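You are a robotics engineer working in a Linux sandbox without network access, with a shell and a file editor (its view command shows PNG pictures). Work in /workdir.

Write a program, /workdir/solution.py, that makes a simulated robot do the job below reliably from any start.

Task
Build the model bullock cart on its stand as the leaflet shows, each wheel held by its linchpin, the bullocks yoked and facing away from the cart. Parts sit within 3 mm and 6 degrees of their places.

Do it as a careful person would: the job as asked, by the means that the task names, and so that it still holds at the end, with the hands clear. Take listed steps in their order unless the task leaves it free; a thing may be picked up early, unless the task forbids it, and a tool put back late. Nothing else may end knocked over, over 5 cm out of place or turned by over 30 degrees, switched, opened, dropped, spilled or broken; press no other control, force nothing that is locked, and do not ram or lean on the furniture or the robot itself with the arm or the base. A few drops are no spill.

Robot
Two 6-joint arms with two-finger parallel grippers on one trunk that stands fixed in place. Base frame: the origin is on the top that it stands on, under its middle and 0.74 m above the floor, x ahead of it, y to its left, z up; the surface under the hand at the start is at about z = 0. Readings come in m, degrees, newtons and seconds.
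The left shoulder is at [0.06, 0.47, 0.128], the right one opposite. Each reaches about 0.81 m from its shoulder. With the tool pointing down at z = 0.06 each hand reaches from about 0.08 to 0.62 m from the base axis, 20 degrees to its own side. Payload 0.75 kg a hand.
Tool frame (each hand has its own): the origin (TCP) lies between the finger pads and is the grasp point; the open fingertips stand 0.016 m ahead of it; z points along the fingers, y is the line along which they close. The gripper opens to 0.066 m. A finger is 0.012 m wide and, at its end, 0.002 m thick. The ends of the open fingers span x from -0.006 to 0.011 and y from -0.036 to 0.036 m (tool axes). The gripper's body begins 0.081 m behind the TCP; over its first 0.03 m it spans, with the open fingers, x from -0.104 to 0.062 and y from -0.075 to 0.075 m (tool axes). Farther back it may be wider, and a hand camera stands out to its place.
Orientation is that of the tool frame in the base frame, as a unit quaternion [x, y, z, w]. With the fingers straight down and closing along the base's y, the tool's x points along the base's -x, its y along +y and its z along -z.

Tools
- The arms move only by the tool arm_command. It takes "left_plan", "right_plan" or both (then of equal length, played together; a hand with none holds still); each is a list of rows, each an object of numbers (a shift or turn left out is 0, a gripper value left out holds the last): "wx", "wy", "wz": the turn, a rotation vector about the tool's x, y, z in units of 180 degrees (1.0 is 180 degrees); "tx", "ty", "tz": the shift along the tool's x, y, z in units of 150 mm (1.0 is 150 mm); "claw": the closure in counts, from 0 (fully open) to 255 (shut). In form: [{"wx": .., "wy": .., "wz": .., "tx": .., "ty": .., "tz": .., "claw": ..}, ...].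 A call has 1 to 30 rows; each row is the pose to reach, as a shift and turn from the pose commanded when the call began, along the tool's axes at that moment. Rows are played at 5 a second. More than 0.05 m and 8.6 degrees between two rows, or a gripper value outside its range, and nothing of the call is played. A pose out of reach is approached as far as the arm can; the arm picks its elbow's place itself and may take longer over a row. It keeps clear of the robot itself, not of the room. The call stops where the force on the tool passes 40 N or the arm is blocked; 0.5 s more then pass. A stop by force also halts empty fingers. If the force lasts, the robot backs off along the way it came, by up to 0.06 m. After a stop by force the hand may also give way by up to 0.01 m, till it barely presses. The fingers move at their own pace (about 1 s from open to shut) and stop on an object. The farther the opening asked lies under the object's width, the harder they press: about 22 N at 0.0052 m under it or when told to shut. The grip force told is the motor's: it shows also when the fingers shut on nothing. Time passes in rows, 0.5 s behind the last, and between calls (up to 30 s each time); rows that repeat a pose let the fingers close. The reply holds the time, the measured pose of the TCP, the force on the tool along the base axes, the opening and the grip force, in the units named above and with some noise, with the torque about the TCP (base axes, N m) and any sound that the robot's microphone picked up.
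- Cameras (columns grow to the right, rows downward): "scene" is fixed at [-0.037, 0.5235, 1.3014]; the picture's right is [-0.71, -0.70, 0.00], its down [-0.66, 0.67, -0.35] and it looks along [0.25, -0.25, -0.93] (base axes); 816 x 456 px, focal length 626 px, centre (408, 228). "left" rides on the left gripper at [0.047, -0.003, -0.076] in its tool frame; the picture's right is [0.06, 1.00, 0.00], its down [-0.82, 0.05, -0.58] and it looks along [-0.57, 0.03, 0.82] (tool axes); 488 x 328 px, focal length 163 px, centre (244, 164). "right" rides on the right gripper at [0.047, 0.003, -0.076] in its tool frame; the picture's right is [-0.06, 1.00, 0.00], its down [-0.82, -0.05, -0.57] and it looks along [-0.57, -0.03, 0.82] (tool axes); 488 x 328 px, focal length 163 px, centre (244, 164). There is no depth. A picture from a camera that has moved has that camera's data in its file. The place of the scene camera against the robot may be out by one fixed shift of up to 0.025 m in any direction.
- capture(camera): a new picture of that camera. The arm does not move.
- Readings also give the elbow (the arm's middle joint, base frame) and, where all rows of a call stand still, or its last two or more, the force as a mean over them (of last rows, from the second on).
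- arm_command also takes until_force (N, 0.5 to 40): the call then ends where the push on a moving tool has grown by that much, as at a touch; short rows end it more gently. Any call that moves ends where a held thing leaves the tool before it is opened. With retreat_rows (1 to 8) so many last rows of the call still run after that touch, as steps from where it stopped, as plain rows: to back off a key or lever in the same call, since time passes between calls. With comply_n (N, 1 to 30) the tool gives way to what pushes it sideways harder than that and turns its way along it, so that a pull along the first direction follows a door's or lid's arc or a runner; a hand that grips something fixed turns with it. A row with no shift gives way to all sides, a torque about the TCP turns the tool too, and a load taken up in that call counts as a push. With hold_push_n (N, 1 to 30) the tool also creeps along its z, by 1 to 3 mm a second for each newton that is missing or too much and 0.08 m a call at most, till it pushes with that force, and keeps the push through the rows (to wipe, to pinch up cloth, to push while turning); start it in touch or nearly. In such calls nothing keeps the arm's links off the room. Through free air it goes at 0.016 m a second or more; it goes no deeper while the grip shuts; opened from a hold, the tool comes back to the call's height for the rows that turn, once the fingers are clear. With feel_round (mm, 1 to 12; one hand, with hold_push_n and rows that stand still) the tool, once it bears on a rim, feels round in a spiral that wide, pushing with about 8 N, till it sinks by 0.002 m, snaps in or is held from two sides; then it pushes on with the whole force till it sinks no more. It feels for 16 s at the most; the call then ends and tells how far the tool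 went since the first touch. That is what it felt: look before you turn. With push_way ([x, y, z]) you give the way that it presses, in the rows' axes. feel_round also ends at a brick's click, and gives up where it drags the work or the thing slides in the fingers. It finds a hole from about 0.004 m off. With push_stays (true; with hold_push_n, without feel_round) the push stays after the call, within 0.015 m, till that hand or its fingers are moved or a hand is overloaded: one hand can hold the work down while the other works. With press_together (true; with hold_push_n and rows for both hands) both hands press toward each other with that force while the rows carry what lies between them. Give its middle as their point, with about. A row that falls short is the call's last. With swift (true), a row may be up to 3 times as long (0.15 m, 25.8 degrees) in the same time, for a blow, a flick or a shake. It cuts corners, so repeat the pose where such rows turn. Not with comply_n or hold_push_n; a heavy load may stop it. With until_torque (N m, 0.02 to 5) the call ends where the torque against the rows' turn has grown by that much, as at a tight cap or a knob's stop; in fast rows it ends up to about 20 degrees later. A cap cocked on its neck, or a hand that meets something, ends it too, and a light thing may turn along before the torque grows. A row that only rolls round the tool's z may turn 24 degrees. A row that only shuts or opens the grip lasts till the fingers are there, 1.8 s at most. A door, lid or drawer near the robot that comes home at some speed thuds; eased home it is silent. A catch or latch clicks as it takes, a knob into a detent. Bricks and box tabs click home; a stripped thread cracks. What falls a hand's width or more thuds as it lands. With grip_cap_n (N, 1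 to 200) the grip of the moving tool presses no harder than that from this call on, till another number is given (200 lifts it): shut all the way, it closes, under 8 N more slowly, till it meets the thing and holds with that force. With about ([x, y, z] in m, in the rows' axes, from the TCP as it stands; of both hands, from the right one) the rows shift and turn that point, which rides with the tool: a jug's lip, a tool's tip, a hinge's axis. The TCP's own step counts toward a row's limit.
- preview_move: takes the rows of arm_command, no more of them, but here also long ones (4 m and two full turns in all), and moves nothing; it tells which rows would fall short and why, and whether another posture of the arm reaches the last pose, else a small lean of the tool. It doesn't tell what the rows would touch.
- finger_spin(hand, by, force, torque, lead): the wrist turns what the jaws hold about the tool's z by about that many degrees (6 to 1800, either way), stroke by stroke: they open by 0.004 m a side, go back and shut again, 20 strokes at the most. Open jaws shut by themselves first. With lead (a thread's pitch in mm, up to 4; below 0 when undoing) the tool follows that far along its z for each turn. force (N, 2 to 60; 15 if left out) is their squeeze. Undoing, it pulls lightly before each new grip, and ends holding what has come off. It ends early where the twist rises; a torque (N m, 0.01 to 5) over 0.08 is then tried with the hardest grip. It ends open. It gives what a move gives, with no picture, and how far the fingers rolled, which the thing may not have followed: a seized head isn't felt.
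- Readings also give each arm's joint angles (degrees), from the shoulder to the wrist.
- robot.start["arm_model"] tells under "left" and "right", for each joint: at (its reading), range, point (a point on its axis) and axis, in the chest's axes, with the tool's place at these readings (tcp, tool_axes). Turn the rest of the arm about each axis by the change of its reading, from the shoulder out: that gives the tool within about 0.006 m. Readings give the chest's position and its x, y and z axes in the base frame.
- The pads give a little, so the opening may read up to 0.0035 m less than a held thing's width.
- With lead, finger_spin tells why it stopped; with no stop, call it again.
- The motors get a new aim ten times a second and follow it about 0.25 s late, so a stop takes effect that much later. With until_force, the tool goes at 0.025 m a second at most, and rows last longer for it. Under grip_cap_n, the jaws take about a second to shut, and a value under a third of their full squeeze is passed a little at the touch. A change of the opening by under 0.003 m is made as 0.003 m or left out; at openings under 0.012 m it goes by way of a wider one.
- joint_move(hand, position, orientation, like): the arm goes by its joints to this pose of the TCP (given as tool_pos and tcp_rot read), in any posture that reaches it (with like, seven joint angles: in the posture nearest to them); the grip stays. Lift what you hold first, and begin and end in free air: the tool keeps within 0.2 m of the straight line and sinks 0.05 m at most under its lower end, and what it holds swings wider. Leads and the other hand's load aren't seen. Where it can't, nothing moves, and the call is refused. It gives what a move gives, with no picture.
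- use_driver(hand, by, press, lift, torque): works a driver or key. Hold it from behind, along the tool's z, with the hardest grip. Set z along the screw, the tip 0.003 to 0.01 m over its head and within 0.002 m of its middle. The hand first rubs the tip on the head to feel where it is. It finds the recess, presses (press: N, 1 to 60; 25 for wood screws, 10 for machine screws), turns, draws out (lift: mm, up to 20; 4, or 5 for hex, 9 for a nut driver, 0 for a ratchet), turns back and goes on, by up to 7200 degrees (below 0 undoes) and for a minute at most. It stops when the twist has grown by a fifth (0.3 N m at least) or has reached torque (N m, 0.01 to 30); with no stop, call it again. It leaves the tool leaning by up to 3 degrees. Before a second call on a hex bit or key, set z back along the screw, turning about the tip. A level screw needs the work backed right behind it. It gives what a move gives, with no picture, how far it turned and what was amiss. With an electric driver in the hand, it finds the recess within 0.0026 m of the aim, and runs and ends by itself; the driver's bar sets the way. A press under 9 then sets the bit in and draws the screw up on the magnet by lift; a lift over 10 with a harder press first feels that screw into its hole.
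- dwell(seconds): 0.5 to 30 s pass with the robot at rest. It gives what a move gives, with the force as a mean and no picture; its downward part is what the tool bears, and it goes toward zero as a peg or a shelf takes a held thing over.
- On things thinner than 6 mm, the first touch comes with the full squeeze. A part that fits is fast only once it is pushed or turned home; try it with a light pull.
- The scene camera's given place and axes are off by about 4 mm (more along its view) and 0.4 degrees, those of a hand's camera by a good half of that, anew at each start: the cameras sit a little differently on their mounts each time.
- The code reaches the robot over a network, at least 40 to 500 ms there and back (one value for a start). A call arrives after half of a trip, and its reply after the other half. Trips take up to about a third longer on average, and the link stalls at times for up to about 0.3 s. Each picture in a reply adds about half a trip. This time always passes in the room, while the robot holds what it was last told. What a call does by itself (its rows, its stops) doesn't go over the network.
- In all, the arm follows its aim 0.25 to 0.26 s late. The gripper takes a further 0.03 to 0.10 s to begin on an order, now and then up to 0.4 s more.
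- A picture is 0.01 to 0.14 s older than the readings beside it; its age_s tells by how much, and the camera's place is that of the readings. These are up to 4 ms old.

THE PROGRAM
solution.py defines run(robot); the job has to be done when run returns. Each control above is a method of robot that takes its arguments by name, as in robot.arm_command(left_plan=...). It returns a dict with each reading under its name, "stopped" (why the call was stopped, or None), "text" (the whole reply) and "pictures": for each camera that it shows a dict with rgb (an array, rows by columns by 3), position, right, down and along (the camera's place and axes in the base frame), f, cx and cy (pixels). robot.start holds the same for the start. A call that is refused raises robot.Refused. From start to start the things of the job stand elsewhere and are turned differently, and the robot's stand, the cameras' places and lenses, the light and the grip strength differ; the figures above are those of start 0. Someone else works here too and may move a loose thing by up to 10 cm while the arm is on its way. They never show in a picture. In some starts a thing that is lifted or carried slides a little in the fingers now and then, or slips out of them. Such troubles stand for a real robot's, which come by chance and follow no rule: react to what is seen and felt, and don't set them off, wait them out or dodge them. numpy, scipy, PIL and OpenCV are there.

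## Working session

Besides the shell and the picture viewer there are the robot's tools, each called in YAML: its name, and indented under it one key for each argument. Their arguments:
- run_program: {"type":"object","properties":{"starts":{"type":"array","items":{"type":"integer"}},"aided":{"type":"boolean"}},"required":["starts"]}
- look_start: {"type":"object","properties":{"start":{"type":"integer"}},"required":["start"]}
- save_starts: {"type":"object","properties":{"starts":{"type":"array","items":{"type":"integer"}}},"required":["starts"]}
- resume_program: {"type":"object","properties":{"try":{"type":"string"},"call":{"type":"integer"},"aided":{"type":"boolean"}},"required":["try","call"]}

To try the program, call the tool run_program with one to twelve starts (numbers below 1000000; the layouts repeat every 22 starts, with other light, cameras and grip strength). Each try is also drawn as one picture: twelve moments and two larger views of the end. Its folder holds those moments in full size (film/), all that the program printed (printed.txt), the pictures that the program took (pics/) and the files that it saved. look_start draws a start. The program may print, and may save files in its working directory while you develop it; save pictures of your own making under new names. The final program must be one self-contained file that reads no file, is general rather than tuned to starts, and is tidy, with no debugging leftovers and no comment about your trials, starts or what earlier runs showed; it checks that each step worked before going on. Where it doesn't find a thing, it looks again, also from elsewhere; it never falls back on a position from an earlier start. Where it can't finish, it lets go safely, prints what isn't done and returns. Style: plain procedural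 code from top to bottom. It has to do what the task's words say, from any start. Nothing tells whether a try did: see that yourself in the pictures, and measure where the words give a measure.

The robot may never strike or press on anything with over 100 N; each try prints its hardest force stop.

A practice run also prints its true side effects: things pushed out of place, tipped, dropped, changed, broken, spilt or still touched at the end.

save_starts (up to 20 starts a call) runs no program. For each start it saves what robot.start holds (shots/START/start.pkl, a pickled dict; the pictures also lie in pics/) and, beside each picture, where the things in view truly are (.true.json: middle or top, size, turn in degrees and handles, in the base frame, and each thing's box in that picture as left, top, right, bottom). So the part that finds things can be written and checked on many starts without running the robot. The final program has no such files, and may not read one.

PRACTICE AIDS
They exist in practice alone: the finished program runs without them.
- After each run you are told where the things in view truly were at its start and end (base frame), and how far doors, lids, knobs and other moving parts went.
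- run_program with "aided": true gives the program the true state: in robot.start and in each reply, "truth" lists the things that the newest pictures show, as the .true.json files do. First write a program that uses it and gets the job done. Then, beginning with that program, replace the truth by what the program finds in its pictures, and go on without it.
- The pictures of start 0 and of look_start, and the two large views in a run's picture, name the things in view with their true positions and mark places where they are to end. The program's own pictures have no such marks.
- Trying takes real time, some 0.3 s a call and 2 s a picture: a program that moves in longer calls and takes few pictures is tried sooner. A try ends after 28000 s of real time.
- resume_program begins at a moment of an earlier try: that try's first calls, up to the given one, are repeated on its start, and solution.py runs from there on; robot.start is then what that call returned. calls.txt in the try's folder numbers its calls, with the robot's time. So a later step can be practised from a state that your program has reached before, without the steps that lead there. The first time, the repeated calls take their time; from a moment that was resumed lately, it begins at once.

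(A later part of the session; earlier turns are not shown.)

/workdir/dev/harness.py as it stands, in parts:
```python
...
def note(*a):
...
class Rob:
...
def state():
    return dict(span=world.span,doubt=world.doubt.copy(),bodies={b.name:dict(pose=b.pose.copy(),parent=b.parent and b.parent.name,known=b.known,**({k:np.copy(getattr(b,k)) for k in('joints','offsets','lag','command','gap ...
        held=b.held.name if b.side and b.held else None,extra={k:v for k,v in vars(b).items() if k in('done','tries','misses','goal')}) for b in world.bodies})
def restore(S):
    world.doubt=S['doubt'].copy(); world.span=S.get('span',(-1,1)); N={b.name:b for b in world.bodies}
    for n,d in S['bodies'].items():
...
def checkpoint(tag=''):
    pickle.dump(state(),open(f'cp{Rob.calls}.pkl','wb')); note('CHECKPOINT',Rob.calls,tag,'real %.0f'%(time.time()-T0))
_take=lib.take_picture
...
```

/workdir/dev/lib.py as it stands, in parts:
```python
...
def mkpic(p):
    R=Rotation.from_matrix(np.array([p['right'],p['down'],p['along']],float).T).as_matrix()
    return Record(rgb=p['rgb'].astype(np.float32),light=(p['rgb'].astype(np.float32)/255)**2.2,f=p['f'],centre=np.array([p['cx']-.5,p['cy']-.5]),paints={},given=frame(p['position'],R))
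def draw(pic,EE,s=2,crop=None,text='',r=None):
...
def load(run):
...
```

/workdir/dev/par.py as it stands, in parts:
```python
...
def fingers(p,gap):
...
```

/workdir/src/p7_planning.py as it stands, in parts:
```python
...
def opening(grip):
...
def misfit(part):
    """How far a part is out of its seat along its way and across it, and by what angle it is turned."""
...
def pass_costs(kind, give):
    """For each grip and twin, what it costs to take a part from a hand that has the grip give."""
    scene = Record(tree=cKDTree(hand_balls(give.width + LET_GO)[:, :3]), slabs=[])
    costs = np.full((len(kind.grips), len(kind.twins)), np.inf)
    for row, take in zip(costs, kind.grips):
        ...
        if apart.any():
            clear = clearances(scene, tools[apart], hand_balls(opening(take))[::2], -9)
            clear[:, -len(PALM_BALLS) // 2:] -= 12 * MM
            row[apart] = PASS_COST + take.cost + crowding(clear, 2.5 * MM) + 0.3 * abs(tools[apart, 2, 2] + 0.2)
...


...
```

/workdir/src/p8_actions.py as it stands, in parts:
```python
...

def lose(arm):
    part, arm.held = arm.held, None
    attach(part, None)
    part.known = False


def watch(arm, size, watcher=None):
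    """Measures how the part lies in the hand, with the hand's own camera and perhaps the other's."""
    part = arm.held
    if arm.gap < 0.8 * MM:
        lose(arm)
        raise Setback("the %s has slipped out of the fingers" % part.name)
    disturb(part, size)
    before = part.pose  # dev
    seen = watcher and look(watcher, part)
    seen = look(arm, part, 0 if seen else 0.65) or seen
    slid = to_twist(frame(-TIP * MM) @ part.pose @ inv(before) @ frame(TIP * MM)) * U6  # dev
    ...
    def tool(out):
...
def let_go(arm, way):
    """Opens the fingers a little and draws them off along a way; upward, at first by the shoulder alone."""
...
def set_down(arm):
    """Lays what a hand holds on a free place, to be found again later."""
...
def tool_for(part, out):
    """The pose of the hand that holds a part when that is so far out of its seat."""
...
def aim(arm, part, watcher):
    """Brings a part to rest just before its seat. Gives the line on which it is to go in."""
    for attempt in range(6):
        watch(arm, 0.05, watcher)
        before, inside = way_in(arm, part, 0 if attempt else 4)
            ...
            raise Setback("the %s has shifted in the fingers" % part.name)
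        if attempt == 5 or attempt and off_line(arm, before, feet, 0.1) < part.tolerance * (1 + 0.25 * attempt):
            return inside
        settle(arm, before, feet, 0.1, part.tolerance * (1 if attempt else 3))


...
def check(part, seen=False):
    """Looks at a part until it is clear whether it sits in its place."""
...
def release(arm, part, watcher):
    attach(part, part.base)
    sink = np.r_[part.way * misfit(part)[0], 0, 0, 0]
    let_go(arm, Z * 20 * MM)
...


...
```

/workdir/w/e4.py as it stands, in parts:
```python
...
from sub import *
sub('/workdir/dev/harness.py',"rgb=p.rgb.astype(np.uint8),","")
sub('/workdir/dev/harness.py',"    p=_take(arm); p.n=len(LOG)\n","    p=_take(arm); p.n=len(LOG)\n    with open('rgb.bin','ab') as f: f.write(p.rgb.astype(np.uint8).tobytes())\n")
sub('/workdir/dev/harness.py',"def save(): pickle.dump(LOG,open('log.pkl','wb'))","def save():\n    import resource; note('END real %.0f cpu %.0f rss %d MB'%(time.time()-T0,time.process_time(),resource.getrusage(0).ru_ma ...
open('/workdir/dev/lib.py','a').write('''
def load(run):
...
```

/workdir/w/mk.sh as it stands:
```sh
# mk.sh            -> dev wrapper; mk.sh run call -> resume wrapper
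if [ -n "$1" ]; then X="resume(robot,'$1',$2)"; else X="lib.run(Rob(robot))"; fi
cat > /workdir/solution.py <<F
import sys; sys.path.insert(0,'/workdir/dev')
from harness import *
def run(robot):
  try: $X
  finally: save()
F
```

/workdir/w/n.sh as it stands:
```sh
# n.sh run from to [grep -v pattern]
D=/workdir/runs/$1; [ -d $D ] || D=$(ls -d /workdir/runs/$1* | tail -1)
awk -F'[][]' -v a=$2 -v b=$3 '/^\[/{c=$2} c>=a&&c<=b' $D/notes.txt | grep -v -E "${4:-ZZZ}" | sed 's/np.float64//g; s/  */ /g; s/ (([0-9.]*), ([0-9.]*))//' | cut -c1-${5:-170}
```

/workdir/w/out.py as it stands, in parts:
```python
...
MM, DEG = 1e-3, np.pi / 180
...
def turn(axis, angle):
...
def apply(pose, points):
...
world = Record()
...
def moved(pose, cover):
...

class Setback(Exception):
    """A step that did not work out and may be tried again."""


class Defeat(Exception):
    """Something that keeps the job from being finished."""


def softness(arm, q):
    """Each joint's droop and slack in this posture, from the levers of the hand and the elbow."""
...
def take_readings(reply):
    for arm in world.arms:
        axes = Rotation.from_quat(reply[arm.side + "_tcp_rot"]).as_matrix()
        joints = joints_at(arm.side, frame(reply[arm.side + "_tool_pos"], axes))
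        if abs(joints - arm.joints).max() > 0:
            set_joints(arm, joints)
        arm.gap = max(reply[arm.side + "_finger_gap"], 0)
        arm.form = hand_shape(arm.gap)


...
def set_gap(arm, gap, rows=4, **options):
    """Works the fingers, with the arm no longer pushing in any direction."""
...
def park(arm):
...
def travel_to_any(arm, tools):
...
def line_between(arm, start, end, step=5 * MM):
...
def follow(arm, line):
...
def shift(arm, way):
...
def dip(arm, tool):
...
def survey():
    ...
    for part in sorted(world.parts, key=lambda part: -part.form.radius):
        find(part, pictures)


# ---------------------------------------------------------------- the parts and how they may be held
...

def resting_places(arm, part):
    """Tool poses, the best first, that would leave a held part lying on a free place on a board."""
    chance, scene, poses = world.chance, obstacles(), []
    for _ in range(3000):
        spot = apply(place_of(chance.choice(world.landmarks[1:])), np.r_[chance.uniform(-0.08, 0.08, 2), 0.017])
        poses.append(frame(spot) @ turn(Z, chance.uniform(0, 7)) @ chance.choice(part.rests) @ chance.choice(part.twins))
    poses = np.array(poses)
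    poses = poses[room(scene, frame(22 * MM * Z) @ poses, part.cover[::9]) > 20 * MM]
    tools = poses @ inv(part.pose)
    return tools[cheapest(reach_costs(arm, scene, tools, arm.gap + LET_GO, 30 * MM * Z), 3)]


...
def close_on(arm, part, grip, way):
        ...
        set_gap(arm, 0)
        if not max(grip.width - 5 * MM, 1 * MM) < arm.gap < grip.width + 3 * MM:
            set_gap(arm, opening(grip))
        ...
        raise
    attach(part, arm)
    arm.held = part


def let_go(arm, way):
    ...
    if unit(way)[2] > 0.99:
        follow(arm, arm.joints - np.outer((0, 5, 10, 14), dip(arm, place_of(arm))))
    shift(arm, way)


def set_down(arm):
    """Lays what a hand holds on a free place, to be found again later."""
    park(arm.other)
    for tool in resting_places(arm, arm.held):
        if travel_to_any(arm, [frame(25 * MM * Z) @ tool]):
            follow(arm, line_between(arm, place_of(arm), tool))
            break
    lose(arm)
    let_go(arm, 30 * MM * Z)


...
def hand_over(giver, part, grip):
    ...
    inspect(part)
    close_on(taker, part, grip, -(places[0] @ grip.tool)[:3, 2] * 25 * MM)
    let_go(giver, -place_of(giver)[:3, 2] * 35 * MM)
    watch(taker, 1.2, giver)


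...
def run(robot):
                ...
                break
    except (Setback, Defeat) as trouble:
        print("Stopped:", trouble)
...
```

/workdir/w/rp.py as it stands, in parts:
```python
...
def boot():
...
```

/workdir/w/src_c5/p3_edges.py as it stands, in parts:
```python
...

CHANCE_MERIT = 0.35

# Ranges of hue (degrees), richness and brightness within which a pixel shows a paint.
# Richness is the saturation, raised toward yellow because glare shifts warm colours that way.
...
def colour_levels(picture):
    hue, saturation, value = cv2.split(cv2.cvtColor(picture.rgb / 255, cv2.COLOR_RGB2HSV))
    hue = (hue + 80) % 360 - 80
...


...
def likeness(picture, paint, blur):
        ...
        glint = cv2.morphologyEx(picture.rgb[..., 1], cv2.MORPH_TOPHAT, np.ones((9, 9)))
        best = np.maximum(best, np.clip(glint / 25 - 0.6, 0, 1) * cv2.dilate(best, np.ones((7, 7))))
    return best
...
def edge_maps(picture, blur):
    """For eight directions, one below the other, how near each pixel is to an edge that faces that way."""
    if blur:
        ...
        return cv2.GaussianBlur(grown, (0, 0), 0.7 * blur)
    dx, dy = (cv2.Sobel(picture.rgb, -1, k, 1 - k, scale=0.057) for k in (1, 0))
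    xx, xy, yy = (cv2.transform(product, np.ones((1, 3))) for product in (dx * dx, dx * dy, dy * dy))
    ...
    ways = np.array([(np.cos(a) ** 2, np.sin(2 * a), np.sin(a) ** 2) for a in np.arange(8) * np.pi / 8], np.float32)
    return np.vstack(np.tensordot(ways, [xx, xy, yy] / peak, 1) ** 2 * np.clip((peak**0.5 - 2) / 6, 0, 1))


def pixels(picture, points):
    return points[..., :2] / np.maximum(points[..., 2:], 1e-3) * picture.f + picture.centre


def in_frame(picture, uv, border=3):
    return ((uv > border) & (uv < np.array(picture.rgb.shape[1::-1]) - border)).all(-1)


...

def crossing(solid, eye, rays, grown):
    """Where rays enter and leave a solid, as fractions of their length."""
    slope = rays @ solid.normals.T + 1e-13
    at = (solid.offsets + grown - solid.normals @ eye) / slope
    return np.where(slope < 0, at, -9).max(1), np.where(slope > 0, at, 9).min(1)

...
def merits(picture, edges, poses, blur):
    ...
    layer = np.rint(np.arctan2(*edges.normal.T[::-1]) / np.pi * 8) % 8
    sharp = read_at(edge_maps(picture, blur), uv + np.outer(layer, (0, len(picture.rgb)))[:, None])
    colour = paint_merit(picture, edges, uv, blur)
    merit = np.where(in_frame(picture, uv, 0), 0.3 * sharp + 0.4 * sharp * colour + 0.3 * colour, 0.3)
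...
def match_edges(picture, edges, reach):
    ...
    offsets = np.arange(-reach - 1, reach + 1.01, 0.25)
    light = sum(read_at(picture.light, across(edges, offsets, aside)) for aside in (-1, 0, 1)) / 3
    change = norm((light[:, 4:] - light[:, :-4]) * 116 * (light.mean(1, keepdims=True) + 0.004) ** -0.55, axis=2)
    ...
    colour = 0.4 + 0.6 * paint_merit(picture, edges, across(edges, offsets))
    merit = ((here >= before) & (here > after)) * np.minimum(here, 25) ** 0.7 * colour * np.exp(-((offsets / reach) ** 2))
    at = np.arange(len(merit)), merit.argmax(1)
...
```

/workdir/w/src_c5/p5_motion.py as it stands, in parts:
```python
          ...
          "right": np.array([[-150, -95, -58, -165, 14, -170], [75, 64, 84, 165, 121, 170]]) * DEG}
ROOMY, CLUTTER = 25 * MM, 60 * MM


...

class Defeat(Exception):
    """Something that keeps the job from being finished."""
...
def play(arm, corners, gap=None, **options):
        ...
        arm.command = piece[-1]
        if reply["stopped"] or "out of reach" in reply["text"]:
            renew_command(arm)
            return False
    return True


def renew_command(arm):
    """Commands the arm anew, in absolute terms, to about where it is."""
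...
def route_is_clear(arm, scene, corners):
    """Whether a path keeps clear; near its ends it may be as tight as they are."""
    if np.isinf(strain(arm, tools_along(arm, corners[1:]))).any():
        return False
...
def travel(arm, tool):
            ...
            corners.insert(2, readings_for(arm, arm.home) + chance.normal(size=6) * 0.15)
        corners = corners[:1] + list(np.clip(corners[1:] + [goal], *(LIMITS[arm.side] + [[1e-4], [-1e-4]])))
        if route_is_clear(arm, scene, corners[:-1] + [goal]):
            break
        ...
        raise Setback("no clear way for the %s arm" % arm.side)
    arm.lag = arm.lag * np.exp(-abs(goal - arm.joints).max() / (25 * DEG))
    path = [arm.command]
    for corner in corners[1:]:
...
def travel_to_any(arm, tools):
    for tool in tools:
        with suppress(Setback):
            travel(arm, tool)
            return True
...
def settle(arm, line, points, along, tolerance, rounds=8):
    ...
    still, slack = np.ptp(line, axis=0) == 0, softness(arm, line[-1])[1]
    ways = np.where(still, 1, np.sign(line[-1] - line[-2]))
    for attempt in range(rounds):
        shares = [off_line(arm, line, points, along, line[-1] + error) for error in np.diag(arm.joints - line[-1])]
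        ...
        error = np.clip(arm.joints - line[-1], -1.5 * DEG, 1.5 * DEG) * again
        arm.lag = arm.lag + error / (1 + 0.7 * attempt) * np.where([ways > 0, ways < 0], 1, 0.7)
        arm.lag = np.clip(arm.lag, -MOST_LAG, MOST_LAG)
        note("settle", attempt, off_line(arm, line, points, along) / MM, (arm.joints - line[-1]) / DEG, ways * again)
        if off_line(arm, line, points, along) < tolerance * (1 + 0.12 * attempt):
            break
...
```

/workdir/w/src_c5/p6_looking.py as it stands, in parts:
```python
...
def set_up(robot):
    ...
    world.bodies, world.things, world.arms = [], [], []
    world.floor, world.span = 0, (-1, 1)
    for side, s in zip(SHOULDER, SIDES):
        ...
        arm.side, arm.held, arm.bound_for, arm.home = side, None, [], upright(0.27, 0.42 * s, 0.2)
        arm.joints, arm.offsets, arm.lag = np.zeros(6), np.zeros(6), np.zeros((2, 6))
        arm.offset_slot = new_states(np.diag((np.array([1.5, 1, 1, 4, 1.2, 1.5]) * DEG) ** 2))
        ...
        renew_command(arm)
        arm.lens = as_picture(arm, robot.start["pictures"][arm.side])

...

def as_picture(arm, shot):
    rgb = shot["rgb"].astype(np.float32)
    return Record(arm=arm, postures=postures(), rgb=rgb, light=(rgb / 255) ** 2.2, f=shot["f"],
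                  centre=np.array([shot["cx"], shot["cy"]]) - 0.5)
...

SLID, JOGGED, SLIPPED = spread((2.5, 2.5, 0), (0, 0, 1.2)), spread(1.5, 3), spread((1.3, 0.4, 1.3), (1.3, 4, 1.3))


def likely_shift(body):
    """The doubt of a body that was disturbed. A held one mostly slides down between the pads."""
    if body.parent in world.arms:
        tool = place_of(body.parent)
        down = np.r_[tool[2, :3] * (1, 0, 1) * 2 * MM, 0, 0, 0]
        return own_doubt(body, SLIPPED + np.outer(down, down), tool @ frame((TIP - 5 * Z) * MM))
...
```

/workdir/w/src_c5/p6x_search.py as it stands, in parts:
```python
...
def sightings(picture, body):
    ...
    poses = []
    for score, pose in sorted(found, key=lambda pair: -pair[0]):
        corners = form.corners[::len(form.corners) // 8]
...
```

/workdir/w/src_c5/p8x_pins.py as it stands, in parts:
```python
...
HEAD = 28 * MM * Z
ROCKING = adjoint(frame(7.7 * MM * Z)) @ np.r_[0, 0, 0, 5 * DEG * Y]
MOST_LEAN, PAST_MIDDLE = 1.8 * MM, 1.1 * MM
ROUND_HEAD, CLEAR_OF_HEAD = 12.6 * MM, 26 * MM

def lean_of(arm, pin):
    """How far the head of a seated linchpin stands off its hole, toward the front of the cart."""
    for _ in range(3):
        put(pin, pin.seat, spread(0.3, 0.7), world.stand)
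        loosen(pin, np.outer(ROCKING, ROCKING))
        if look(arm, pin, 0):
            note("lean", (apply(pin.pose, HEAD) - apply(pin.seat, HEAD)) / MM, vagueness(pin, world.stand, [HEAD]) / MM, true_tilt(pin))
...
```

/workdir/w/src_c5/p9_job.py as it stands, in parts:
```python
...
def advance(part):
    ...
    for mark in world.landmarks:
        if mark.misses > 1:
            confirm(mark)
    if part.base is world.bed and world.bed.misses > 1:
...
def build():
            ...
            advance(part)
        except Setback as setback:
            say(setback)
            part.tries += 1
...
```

```bash
cd /workdir; export OMP_NUM_THREADS=1; python3 - <<'E'
import sys; sys.path.insert(0,'w')
from sub import *
sub('p3',"cv2.cvtColor(picture.rgb / 255, cv2.COLOR_RGB2HSV)","cv2.cvtColor(np.float32(picture.rgb) / 255, cv2.COLOR_RGB2HSV)")
sub('p3',"np.clip(glint / 25 - 0.6, 0, 1)","np.clip(np.float32(glint) / 25 - 0.6, 0, 1)")
sub('p3',"how near each pixel is to an edge that faces that way.","how near (0 to 255) each pixel is to an edge that faces that way.")
sub('p3',"cv2.Sobel(picture.rgb, -1, k, 1 - k, scale=0.057)","cv2.Sobel(picture.rgb, cv2.CV_32F, k, 1 - k, scale=0.057)")
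sub('p3',"    return np.vstack(np.tensordot(ways, [xx, xy, yy] / peak, 1) ** 2 * np.clip((peak**0.5 - 2) / 6, 0, 1))",
"    facing = np.tensordot(ways, [xx, xy, yy] / peak, 1) ** 2\n    return cv2.convertScaleAbs(np.vstack(facing * np.clip((peak**0.5 - 2) / 6, 0, 1)), alpha=255)")
sub('p3',"(0, len(picture.rgb)))[:, None])\n","(0, len(picture.rgb)))[:, None]) / np.float32(255)\n")
sub('p3',"CHANCE_MERIT = 0.35\n","CHANCE_MERIT = 0.35\nTO_LIGHT = np.float32((np.arange(256) / 255) ** 2.2)\n")
sub('p3',"    light = sum(read_at(picture.light, across(edges, offsets, aside)) for aside in (-1, 0, 1)) / 3","    image = cv2.LUT(picture.rgb, TO_LIGHT)\n    light = sum(read_at(image, across(edges, offsets, aside)) for aside in (-1, 0, 1)) / 3")
fn('p3','pixels','''def pixels(picture, points):
    scale = picture.f / np.maximum(points[..., 2], 1e-3)
    return np.stack([points[..., k] * scale + picture.centre[k] for k in (0, 1)], -1)''')
fn('p3','in_frame','''def in_frame(picture, uv, border=3):
    height, width = picture.rgb.shape[:2]
    return (abs(uv[..., 0] - width / 2) < width / 2 - border) & (abs(uv[..., 1] - height / 2) < height / 2 - border)''')
fn('p3','crossing','''def crossing(solid, eye, rays, grown):
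    """Where rays enter and leave a solid, as fractions of their length."""
    slope = solid.normals @ rays.T + 1e-13
    at = (solid.offsets + grown - solid.normals @ eye)[:, None] / slope
    return np.where(slope < 0, at, -9).max(0), np.where(slope > 0, at, 9).min(0)''')
sub('p3',"    merit = ((here >= before) & (here > after)) * np.minimum(here, 25) ** 0.7 * colour * np.exp(-((offsets / reach) ** 2))",
"    peaks = (here >= before) & (here > after)\n    merit = peaks * np.minimum(here, 25) ** 0.7 * colour * np.exp(-((offsets / reach) ** 2))")
fn('p6','as_picture','''def as_picture(arm, shot):
    return Record(arm=arm, postures=postures(), rgb=np.ascontiguousarray(shot["rgb"], np.uint8), f=shot["f"],
                  centre=np.array([shot["cx"], shot["cy"]]) - 0.5)''')
sub('p6x',"for score, pose in sorted(found","for _, pose in sorted(found")
sub('/workdir/dev/harness.py',"doubt=world.doubt.copy(),bodies","doubt=world.doubt.copy(),bodies")
sub('/workdir/dev/lib.py',"rgb=p['rgb'].astype(np.float32),light=(p['rgb'].astype(np.float32)/255)**2.2,","rgb=np.ascontiguousarray(p['rgb']),")
E
cat w/bb.sh; /usr/bin/time -v python3 w/d2.py 22 027_start12 2>&1 | egrep 'start12|Maximum res|Elapsed|Error|line' 
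```

```text
export OMP_NUM_THREADS=1 OPENBLAS_NUM_THREADS=1; cd /workdir
python3 w/bench.py 1 0 $@ > w/o0.txt & python3 w/bench.py 3 1 $@ > w/o1.txt; wait; echo "$@" $(sed 's/.*TOTAL//' w/o0.txt w/o1.txt)
bash: line 297: /usr/bin/time: No such file or directory
```

```bash
cd /workdir; export OMP_NUM_THREADS=1; time python3 w/d2.py 22 027_start12 2>&1 | tail -5; sh w/bb.sh
```

```text
start12 left linchpin True err 2.6 10s [1.92 1.64 1.34 1.02] hunch [2, 2, 2, 2, 4, 4, 1]
start12 right linchpin True err 2.4 10s [2.56 1.75 0.92] hunch [2, 4, 5]
[229. 6. 0. 55.46 0. ] [196. 28. 1. 83.96 17. ]
real	2m18.264s
user	2m17.646s
sys	0m1.380s
```

```bash
cd /workdir; ls runs/027_start10 | grep -v '^cp' ; ls runs/027_start10/film; ls runs/027_start10/pics | tail -3
```

```text
calls.txt
film
film.png
log.pkl
notes.txt
pics
printed.txt
rgb.bin
solution.py
00_0s.png
01_48s.png
02_112s.png
03_193s.png
04_313s.png
05_444s.png
06_680s.png
07_887s.png
08_1099s.png
09_1356s.png
10_1591s.png
11_1939s.png
995_left.png
997_left.json
997_left.png
```

View /workdir/runs/027_start10/film.png

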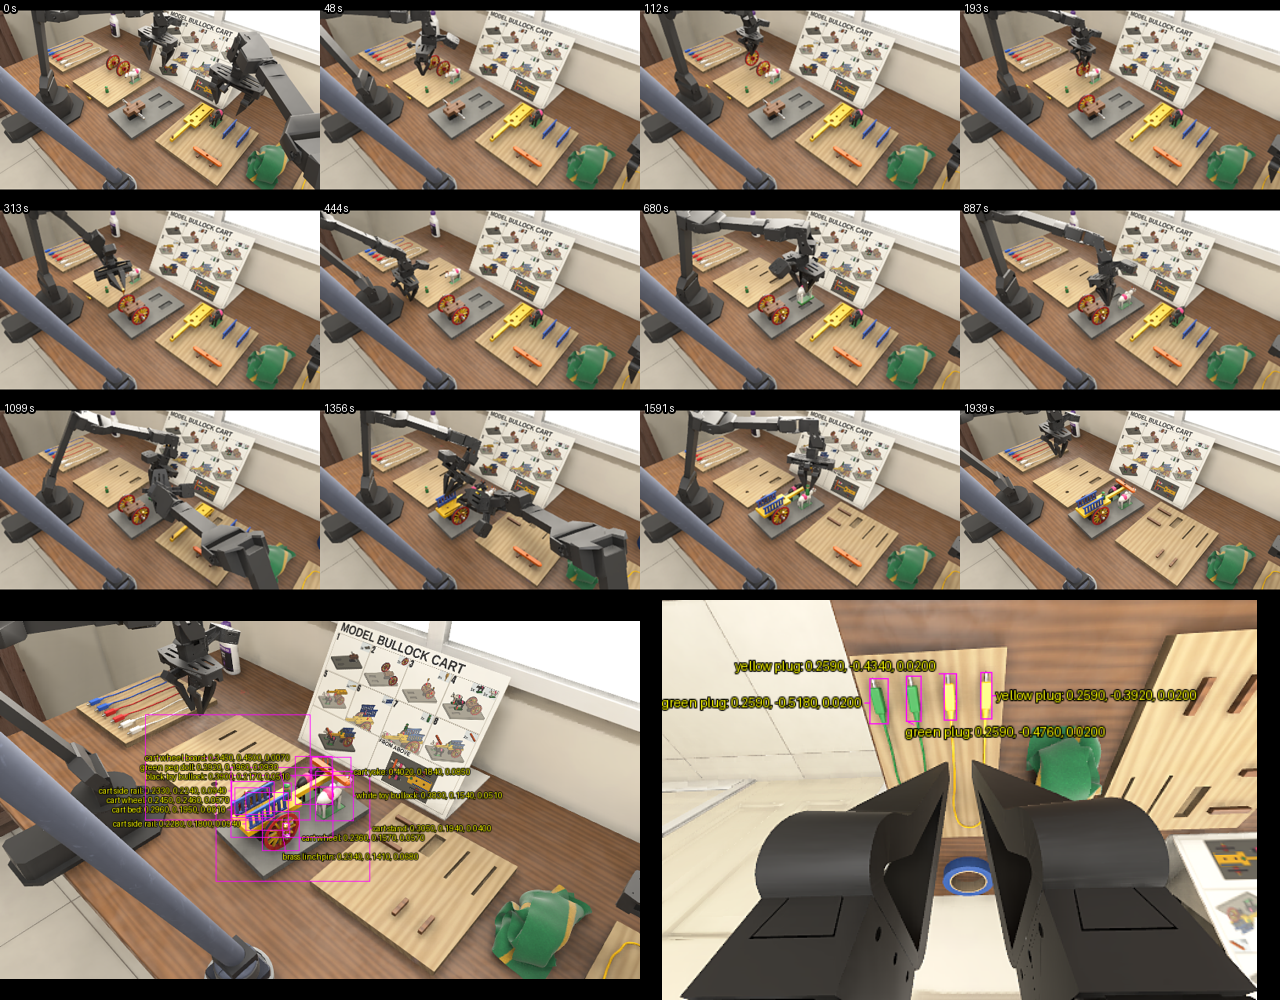

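```bash
cd /workdir; grep -h '!!' runs/0*/notes.txt | sed 's/\[[0-9]*\]//; s/[0-9.]\+/N/g' | cut -c1-200 | sort | uniq -c | sort -rn | head -20; sh w/n.sh 027_start12 620 630 ZZZ 200
```

```text
     43  !! arm_command stopped in row N (left hand): the force on the tool passed its limit at N N (the readings are from after the stop); the commanded pose is now the measured one t: N left joints allow a 
     24  !! arm_command stopped in row N (left hand): the force on the tool passed its limit at N N (the readings are from after the stop) (hand on the other arm); the commanded pose is now the measured one t
     18  !! arm_command None t: N right hand out of reach, approached as far as the arm can: row N (row N: the arm would meet the robot's body; short by N m and N degrees) right joints allow a turn about the 
     12  !! arm_command stopped in row N (left hand): the held thing left the tool; the commanded pose is now the measured one t: N left joints allow a turn about the tool's z of: [N, -N] stopped in row N (le
      6  !! arm_command None t: N left hand out of reach, approached as far as the arm can: row N (row N: the arm would meet the robot's body; short by N m and N degrees) left joints allow a turn about the to
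      2  !! joint_move stopped (left hand): the force on the tool passed its limit at N N (the readings are from after the stop); the commanded pose is now the measured one t: N stops so far: N, the hardest a
      2  !! arm_command stopped in row N (right hand): the force on the tool passed its limit at N N (the readings are from after the stop) (hand on the other arm); the commanded pose is now the measured one 
      1  !! arm_command stopped in row N (left hand): the force on the tool passed its limit at N N (the readings are from after the stop); the commanded pose is now the measured one t: N left hand out of rea
      1  !! arm_command None t: N left_tool_pos: [N, N, N] left_tcp_rot: [-N, N, -N, -N] left_force: [N, N, N] left_moment: [N, N, N] left_finger_gap: N left_finger_force: N left_joint angles: [N, N, N, N, N,
[620] pic224 l bed n409 s0.99 m0.84 e8.3 x2 
[620] passed [-0.59 -0.12 0.71 -0.28 0.32 -0.23] 10.90
[620] CHECKPOINT 620 bed real 974
[620] seat left 1.11 [ 0.5 0.05 -0.86]
[625] pic225 l bed n418 s0.97 m0.72 e6.1 x6 
[625] views right bed 45 45 25.93
[627] pic226 r bed n575 s0.99 m0.80 e9.2 x6 
[627] shown 1 0.33
[629] no clear way for the left arm
[629] CHECKPOINT 629 bed real 987
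[629] held inf 7.05 25 0
```

```bash
cd /workdir; export OMP_NUM_THREADS=1; cat > w/x.py <<'E'
import sys; sys.path.insert(0,'/workdir/w')
from rp import *
B=boot(); restore(pickle.load(open('/workdir/runs/027_start12/cp629.pkl','rb')))
arm=B['left']; part=B['bed']; tool=tool_for(part,part.depth+STAND_OFF); scene=obstacles(arm=arm.other)
here=place_of(arm); print(arm.joints/DEG, readings_for(arm,tool)/DEG, here[:3,3], tool[:3,3], strain(arm,tool))
cover=load_balls(arm)
for t in (here,tool): print(clearances(scene,t[None],cover).min()/MM, clearances(scene,t[None],cover,0,CLUTTER).min()/MM)
for up in (.02,.05,.1,.15):
    corners=[arm.joints,readings_for(arm,frame(Z*up)@here),readings_for(arm,frame(Z*up)@tool),readings_for(arm,tool)]
    path = corners[:1] + [q for a, b in zip(corners, corners[1:]) for q in steps_between(arm, a, b, 0.015, 5 * DEG)]
    T=tools_along(arm,path); print(up,strain(arm,tools_along(arm,corners)),(clearances(scene,T,cover).min(-1)/MM).round(0), room(scene, frame(), np.vstack([link_balls(arm.side, q + arm.offsets) for q in path[1::3]])))
print(world.span, [ (b.name,middle_of(b)) for b in world.things if b.known])
E
python3 w/x.py; grep -h 'right hand out of reach' runs/02*/notes.txt | cut -c1-60 | head; grep -l 'right hand out of reach' runs/0*/notes.txt
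```

```text
[-68.93  -4.06  18.89  23.49  49.7  143.25] [-75.03  16.31   8.58  43.83  64.23  84.5 ] [0.27 0.11 0.18] [0.29 0.09 0.11] inf
25.0 25.0
12.133607722195473 12.133607722195473
0.02 [0.33 0.33  inf  inf] [25. 25. 25. 25. 25. 25. 25. 25. 25. 25. 25. 24. 24. 16. 12.] 0.01274212507227502
0.05 [0.33 0.34  inf  inf] [25. 25. 25. 25. 25. 25. 25. 25. 25. 25. 25. 25. 25. 25. 25. 25. 25. 18. 12.] 0.013527835947393894
0.1 [0.33 0.35  inf  inf] [25. 25. 25. 25. 25. 25. 25. 25. 25. 25. 25. 25. 25. 25. 25. 25. 25. 25. 25. 25. 25. 25. 25. 18. 12.] 0.013392188331364296
0.15 [0.33 0.37  inf  inf] [25. 25. 25. 25. 25. 25. 25. 25. 25. 25. 25. 25. 25. 25. 25. 25. 25. 25. 25. 25. 25. 25. 25. 25. 25. 25. 25. 25. 25. 25. 25. 18. 12.] 0.012552433162692812
(np.float64(-0.31765785044681905), np.float64(0.5385946694197588)) [('stand', array([0.33, 0.09, 0.04])), ('leaflet', array([0.59, 0.09, 0.13])), ('first board', array([ 0.3 , -0.16,  0.01])), ('second board', array([0.35, 0.35, 0.01])), ('left wheel', array([0.4 , 0.06, 0.06])), ('right wheel', array([0.39, 0.14, 0.06])), ('left linchpin', array([0.4 , 0.04, 0.07])), ('right linchpin', array([0.38, 0.16, 0.07])), ('white bullock', array([0.24, 0.11, 0.05])), ('black bullock', array([0.25, 0.05, 0.05])), ('bed', array([0.3 , 0.08, 0.18])), ('left rail', array([ 0.37, -0.21,  0.03])), ('right rail', array([ 0.37, -0.26,  0.03])), ('doll', array([0.27, 0.54, 0.02])), ('yoke', array([ 0.22, -0.21,  0.03]))]
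[161] !! arm_command None t: 336.9 right hand out of reach, 
runs/010_start0/notes.txt
runs/022_start0/notes.txt
```

```bash
cd /workdir; export OMP_NUM_THREADS=1; python3 - <<'E'
import sys; sys.path.insert(0,'w')
from sub import *
fn('p5','strain','''def strain(arm, tools, leeway=0.0):
    """A cost for each tool pose that grows near the arm's limits and is infinite beyond them."""
    q = joints_at(arm.side, tools) - arm.offsets
    spare = np.minimum(q - LIMITS[arm.side][0], LIMITS[arm.side][1] - q)
    cost = 0.6 * np.exp(-np.maximum(spare, 0) / (8 * DEG)).sum(-1) + 0.15 * q[..., 3] ** 2
    return np.where((spare < -leeway).any(-1), np.inf, cost)''')
sub('p5',"np.isinf(strain(arm, tools_along(arm, corners[1:]))).any()","np.isinf(strain(arm, tools_along(arm, corners[1:]), LEEWAY)).any()")
sub('p5',"ROOMY, CLUTTER = 25 * MM, 60 * MM\n","LEEWAY = 1 * DEG\nROOMY, CLUTTER = 25 * MM, 60 * MM\n")
sub('p5',"corners = corners[:1] + list(np.clip(corners[1:] + [goal], *(LIMITS[arm.side] + [[1e-4], [-1e-4]])))\n        if route_is_clear(arm, scene, corners[:-1] + [goal]):",
"corners = corners[:1] + [np.clip(corner, *LIMITS[arm.side]) for corner in corners[1:]] + [goal]\n        if route_is_clear(arm, scene, corners):")
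sub('p5',"    arm.lag = arm.lag * np.exp(-abs(goal - arm.joints).max() / (25 * DEG))\n","    arm.lag, arm.run_ups = arm.lag * np.exp(-abs(goal - arm.joints).max() / (25 * DEG)), 0\n")
sub('p6',"arm.joints, arm.offsets, arm.lag = np.zeros(6), np.zeros(6), np.zeros((2, 6))","arm.joints, arm.offsets, arm.lag, arm.run_ups = np.zeros(6), np.zeros(6), np.zeros((2, 6)), 0")
sub('p5',"    ways = np.where(still, 1, np.sign(line[-1] - line[-2]))\n","    ways = np.where(still, np.r_[-np.sign(SHOULDER[arm.side][1]), np.ones(5)], np.sign(line[-1] - line[-2]))\n")
sub('p5',"        arm.lag = arm.lag + error / (1 + 0.7 * attempt) * np.where([ways > 0, ways < 0], 1, 0.7)\n        arm.lag = np.clip(arm.lag, -MOST_LAG, MOST_LAG)\n",
"        change = error / min(1 + 0.5 * arm.run_ups, 4) * np.where([ways > 0, ways < 0], 1, 0.7)\n        arm.lag, arm.run_ups = np.clip(arm.lag + change, -MOST_LAG, MOST_LAG), arm.run_ups + 1\n")
sub('p5',"tolerance * (1 + 0.12 * attempt)","tolerance * (1 + 0.08 * attempt)")
# a lost part and force stops are noticed at once
sub('p5','''        if reply["stopped"] or "out of reach" in reply["text"]:
            renew_command(arm)
            return False
''','''        if reply["stopped"] or "out of reach" in reply["text"]:
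            renew_command(arm)
            heed_stop(arm, reply["stopped"] or "")
            return False
''')
sub('p5','def renew_command(arm):','''def lose(arm):
    part, arm.held = arm.held, None
    attach(part, None)
    part.known = False


def heed_stop(arm, reason):
    world.knocks += "passed its limit" in reason
    if world.knocks > 5:
        raise Defeat("the arms keep meeting something unseen")
    if arm.held and "left the tool" in reason:
        lose(arm)
        raise Loss("the part has slipped out of the %s hand" % arm.side)


def renew_command(arm):''')
sub('p5','class Defeat(Exception):','class Loss(Exception):\n    """A part has fallen out of the fingers."""\n\n\nclass Defeat(Exception):')
sub('p6',"world.floor, world.span = 0, (-1, 1)","world.floor, world.span, world.knocks = 0, (-1, 1), 0")
fn('p8','lose','')
sub('p8','''        lose(arm)
        raise Setback("the %s has slipped out of the fingers" % part.name)''','''        lose(arm)
        raise Loss("the %s has slipped out of the fingers" % part.name)''')
sub('p7','''    scene = Record(tree=cKDTree(hand_balls(give.width + LET_GO)[:, :3]), slabs=[])
''','''    giver = np.vstack([hand_balls(give.width - 1 * MM), hand_balls(give.width + LET_GO)])
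    scene = Record(tree=cKDTree(giver[:, :3]), slabs=[])
''')
sub('p7','''            clear = clearances(scene, tools[apart], hand_balls(opening(take))[::2], -9)
''','''            shut = hand_balls(take.width - 1 * MM)[1:-len(PALM_BALLS):2]
            clear = clearances(scene, tools[apart], np.vstack([shut, hand_balls(opening(take))[::2]]), -9)
''')
sub('p8','''        if attempt == 5 or attempt and off_line(arm, before, feet, 0.1) < part.tolerance * (1 + 0.25 * attempt):
            return inside
        settle(arm, before, feet, 0.1, part.tolerance * (1 if attempt else 3))''','''        tolerance = part.tolerance * min(1 + 0.2 * attempt, 2)
        if attempt == 9 or attempt and off_line(arm, before, feet, 0.1) < 1.15 * tolerance:
            return inside
        settle(arm, before, feet, 0.1, tolerance * (1 if attempt else 3))''')
sub('p8',"    for attempt in range(6):\n        watch(arm, 0.05, watcher)","    for attempt in range(10):\n        watch(arm, 0.05, watcher)")
# linchpins in their holes
sub('p6',"spread((1.3, 0.4, 1.3), (1.3, 4, 1.3))\n","spread((1.3, 0.4, 1.3), (1.3, 4, 1.3))\nROCKING = adjoint(frame(7.7 * MM * Z)) @ np.r_[0, 0, 0, 5 * DEG * Y]\n")
sub('p8x',"ROCKING = adjoint(frame(7.7 * MM * Z)) @ np.r_[0, 0, 0, 5 * DEG * Y]\n","")
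sub('p6','''A held one mostly slides down between the pads."""
''','''A held one mostly slides down between the pads."""
    if body.form is PIN and body.parent is world.stand:
        return spread((0.15, 0.15, 0.8), 0.4) + np.outer(ROCKING, ROCKING)
''')
sub('p8x',"        put(pin, pin.seat, spread(0.3, 0.7), world.stand)\n        loosen(pin, np.outer(ROCKING, ROCKING))\n","        put_in_hole(pin)\n")
sub('p8x',"def lean_of(arm, pin):",'''def put_in_hole(pin):
    put(pin, pin.seat, spread(0.25, 0.6), world.stand)
    disturb(pin, 1)


def lean_of(arm, pin):''')
fn('p8','release','''def rest_on_base(part):
    """Lets a part ride with its base, allowing for it to sink the rest of the way."""
    sink = np.r_[part.way * misfit(part)[0], 0, 0, 0]
    attach(part, part.base)
    if part.form is PIN:
        put_in_hole(part)
    disturb(part, 0.6)
    loosen(part, own_doubt(part, np.outer(sink, sink), place_of(part.base)))


def release(arm, part, watcher):
    rest_on_base(part)
    let_go(arm, Z * 20 * MM)
    jog(part)
    seen = any([look(camera, part) for camera in (arm, watcher) if camera])
    note("released", seen, np.array(misfit(part)) * U6[1:4], vagueness(part, part.base, [part.form.middle]) / MM)
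    check(part, seen)
    if not part.done:
        attach(part, None)
        raise Setback("the %s is not in its place" % part.name)''')
sub('p9',"            attach(part, part.base)\n            check(part)","            rest_on_base(part)\n            check(part)")
sub('p9',"        if mark.misses > 1:\n","        if mark.misses > 1 and (mark is world.stand or part.parent not in world.arms):\n")
sub('p9',"        except Setback as setback:\n            say(setback)","        except (Setback, Loss) as setback:\n            say(setback)")
sub('p9',"                with suppress(Setback):\n                    set_down(part.parent)","                with suppress(Setback, Loss):\n                    set_down(part.parent)")
E
grep -n "suppress(" src/*.py | cut -c1-120
```

```text
src/p5_motion.py:155:    with suppress(world.robot.Refused):
src/p5_motion.py:241:        with suppress(Setback):
src/p6x_search.py:163:        with suppress(Setback):
src/p8x_pins.py:57:        with suppress(Setback):
src/p9_job.py:45:                with suppress(Setback, Loss):
src/p9_job.py:55:        with suppress(Setback):
src/p9_job.py:74:        with suppress(Setback):
src/p9_job.py:78:        with suppress(Setback):
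```

```bash
cd /workdir; export OMP_NUM_THREADS=1; python3 - <<'E'
import sys; sys.path.insert(0,'w')
from sub import *
sub('p5','''class Setback(Exception):
    """A step that did not work out and may be tried again."""


class Loss(Exception):
    """A part has fallen out of the fingers."""


class Defeat(Exception):''','''class Trouble(Exception):
    """Anything that goes wrong."""


class Setback(Trouble):
    """A step that did not work out and may be tried again."""


class Loss(Trouble):
    """A part has fallen out of the fingers."""


class Defeat(Trouble):''')
sub('p9',"    except (Setback, Defeat) as trouble:","    except Trouble as trouble:")
sub('p9','''    for arm in world.arms:
        with suppress(Setback):
            if arm.held:
                set_down(arm)
    for arm in world.arms * 2:
        with suppress(Setback):
            park(arm)''','''    for arm in world.arms * 3:
        with suppress(Trouble):
            if arm.held:
                set_down(arm)
            park(arm)''')
sub('p8',"        if not max(grip.width - 5 * MM, 1 * MM) < arm.gap < grip.width + 3 * MM:","        spare = 0.3 * MM if part.parent in world.arms else 3 * MM\n        if not max(grip.width - 5 * MM, 1 * MM) < arm.gap < grip.width + spare:")
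sub('p8',"dip(arm, place_of(arm))))\n    shift(arm, way)","dip(arm, place_of(arm))))\n    return shift(arm, way)")
fn('p8','set_down','''def set_down(arm):
    """Lays what a hand holds on a free place, to be found again later."""
    park(arm.other)
    for tool in resting_places(arm, arm.held):
        if travel_to_any(arm, [frame(25 * MM * Z) @ tool]):
            follow(arm, line_between(arm, place_of(arm), tool))
            lose(arm)
            let_go(arm, 30 * MM * Z)
            return
    raise Setback("no place to lay down the " + arm.held.name)''')
sub('p8','''    close_on(taker, part, grip, -(places[0] @ grip.tool)[:3, 2] * 25 * MM)
    let_go(giver, -place_of(giver)[:3, 2] * 35 * MM)
''','''    back = -(places[0] @ grip.tool)[:3, 2] * 25 * MM
    close_on(taker, part, grip, back)
    if not let_go(giver, -place_of(giver)[:3, 2] * 35 * MM):
        take_hold(giver, part)
        let_go(taker, back)
        raise Setback("the hands caught on each other")
''')
sub('p8','''        raise
    attach(part, arm)
    arm.held = part
''','''        raise
    attach(part, arm)
    arm.held = part
''')
sub('p8',"        take_hold(giver, part)\n","        set_gap(giver, 0)\n        attach(part, giver)\n        giver.held = part\n")
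sub('p6x','''        find(part, pictures)''','''        find(part, pictures)
    # Where the parts lie now, the boards have slots and rests.
    world.uneven = cKDTree(np.vstack([apply(place_of(part), part.cover[:, :3])[:, :2] for part in world.parts]))''')
fn('p7','resting_places','''def resting_places(arm, part):
    """Tool poses, the best first, that would leave a held part lying on a free and even place on a board."""
    chance, scene, cover, poses = world.chance, obstacles(), part.cover[::9], []
    for _ in range(3000):
        spot = apply(place_of(chance.choice(world.landmarks[1:])), np.r_[chance.uniform(-0.08, 0.08, 2), 0.017])
        lying = chance.choice(part.rests) @ chance.choice(part.twins)
        poses.append(frame(spot) @ turn(Z, chance.uniform(0, 7)) @ lying)
    poses = np.array(poses)[room(scene, frame(22 * MM * Z) @ poses, cover) > 20 * MM]
    uneven = np.array([(world.uneven.query(moved(pose, cover)[:, :2])[0] < 15 * MM).mean() for pose in poses])
    tools = (poses @ inv(part.pose))[uneven <= np.percentile(np.r_[uneven, 1], 20)]
    return tools[cheapest(reach_costs(arm, scene, tools, arm.gap + LET_GO, 30 * MM * Z), 5)]''')
sub('/workdir/dev/harness.py',"return dict(span=world.span,","return dict(span=world.span,uneven=None,")
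sub('/workdir/dev/harness.py',"pickle.dump(state(),open(f'cp{Rob.calls}.pkl','wb'))","pickle.dump(dict(state(),uneven=getattr(world,'uneven',None)),open(f'cp{Rob.calls}.pkl','wb'))")
sub('/workdir/dev/harness.py',"world.span=S.get('span',(-1,1));","world.span=S.get('span',(-1,1)); world.uneven=S.get('uneven') or cKDTree([(9,9)]);")
E
python3 w/build.py w/out.py; sh w/mk.sh; cat > w/x.py <<'E'
import sys; sys.path.insert(0,'/workdir/w')
from rp import *
B=boot(); restore(pickle.load(open('/workdir/runs/027_start12/cp172.pkl','rb')))
p=B['left linchpin']; t=time.time(); T=resting_places(B['left'],p); print(len(T),T[:,:3,3],time.time()-t)
k=p.kind; print(np.array([pass_costs(k,g).min(1) for g in k.grips[::2]])[:,::2].round(1))
E
python3 w/x.py
```

```text
long 121 poses.append(frame(-apply(axes, form.middle) * (1, 1, 0) - a
long 121 if all(norm(apply(pose, corners) - apply(other, corners), ax
long 121 grips=grips((0, 0, 29), Y, -Z, 11.5, [0, 15, 30], 6, 0, 10) 
long 126 + grips((0, 0, 29), Y, -Z, 11.5, [70, 90, 105], 3, 0.3, 8) +
long 122 twins=[frame()], rests=[UP, OVER, (-90, 0, 0)], feet=[(-30, 
long 121 twins=[frame()], rests=[UP, (180, 0, 0)], feet=[(x, 0, 0) fo
long 121 part.feet, part.depth, part.tolerance = np.array(part.kind.f
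unused []
2109 lines
5 [[0.42 0.36 0.04]
 [0.43 0.43 0.04]
 [0.42 0.38 0.04]
 [0.42 0.38 0.04]
 [0.38 0.43 0.04]] 0.4758315086364746
[[inf inf inf inf inf inf inf inf inf inf 3.3 inf inf inf]
 [inf inf inf inf inf inf inf inf inf 3.7 3.3 inf inf inf]
 [inf inf inf inf inf inf inf inf inf inf 3.3 inf inf inf]
 [inf inf inf inf inf inf inf inf 3.6 3.4 3.1 inf inf inf]
 [inf inf inf inf inf inf inf inf inf 3.5 3.2 inf inf inf]
 [inf inf inf inf inf inf inf inf inf 3.6 3.3 inf inf inf]
 [inf inf inf inf inf inf inf inf inf inf 3.5 inf inf inf]
 [inf inf inf inf inf inf inf inf inf inf inf 4.3 4.2 4.3]
 [inf inf inf 3.4 inf inf inf inf inf inf inf 3.9 3.5 3.9]
 [inf 2.9 inf 3.3 3.4 3.3 inf inf inf inf inf 3.9 3.6 3.9]
 [2.7 2.7 2.7 3.1 3.1 3.1 3.4 inf inf inf inf 4.1 inf 4.1]
 [inf inf inf inf inf inf inf 3.2 3.  3.1 3.4 inf inf inf]
 [inf inf inf inf inf inf inf 3.3 3.1 3.2 inf inf inf inf]
 [inf inf inf inf inf inf 3.3 3.2 3.  3.1 3.4 inf inf inf]]
```

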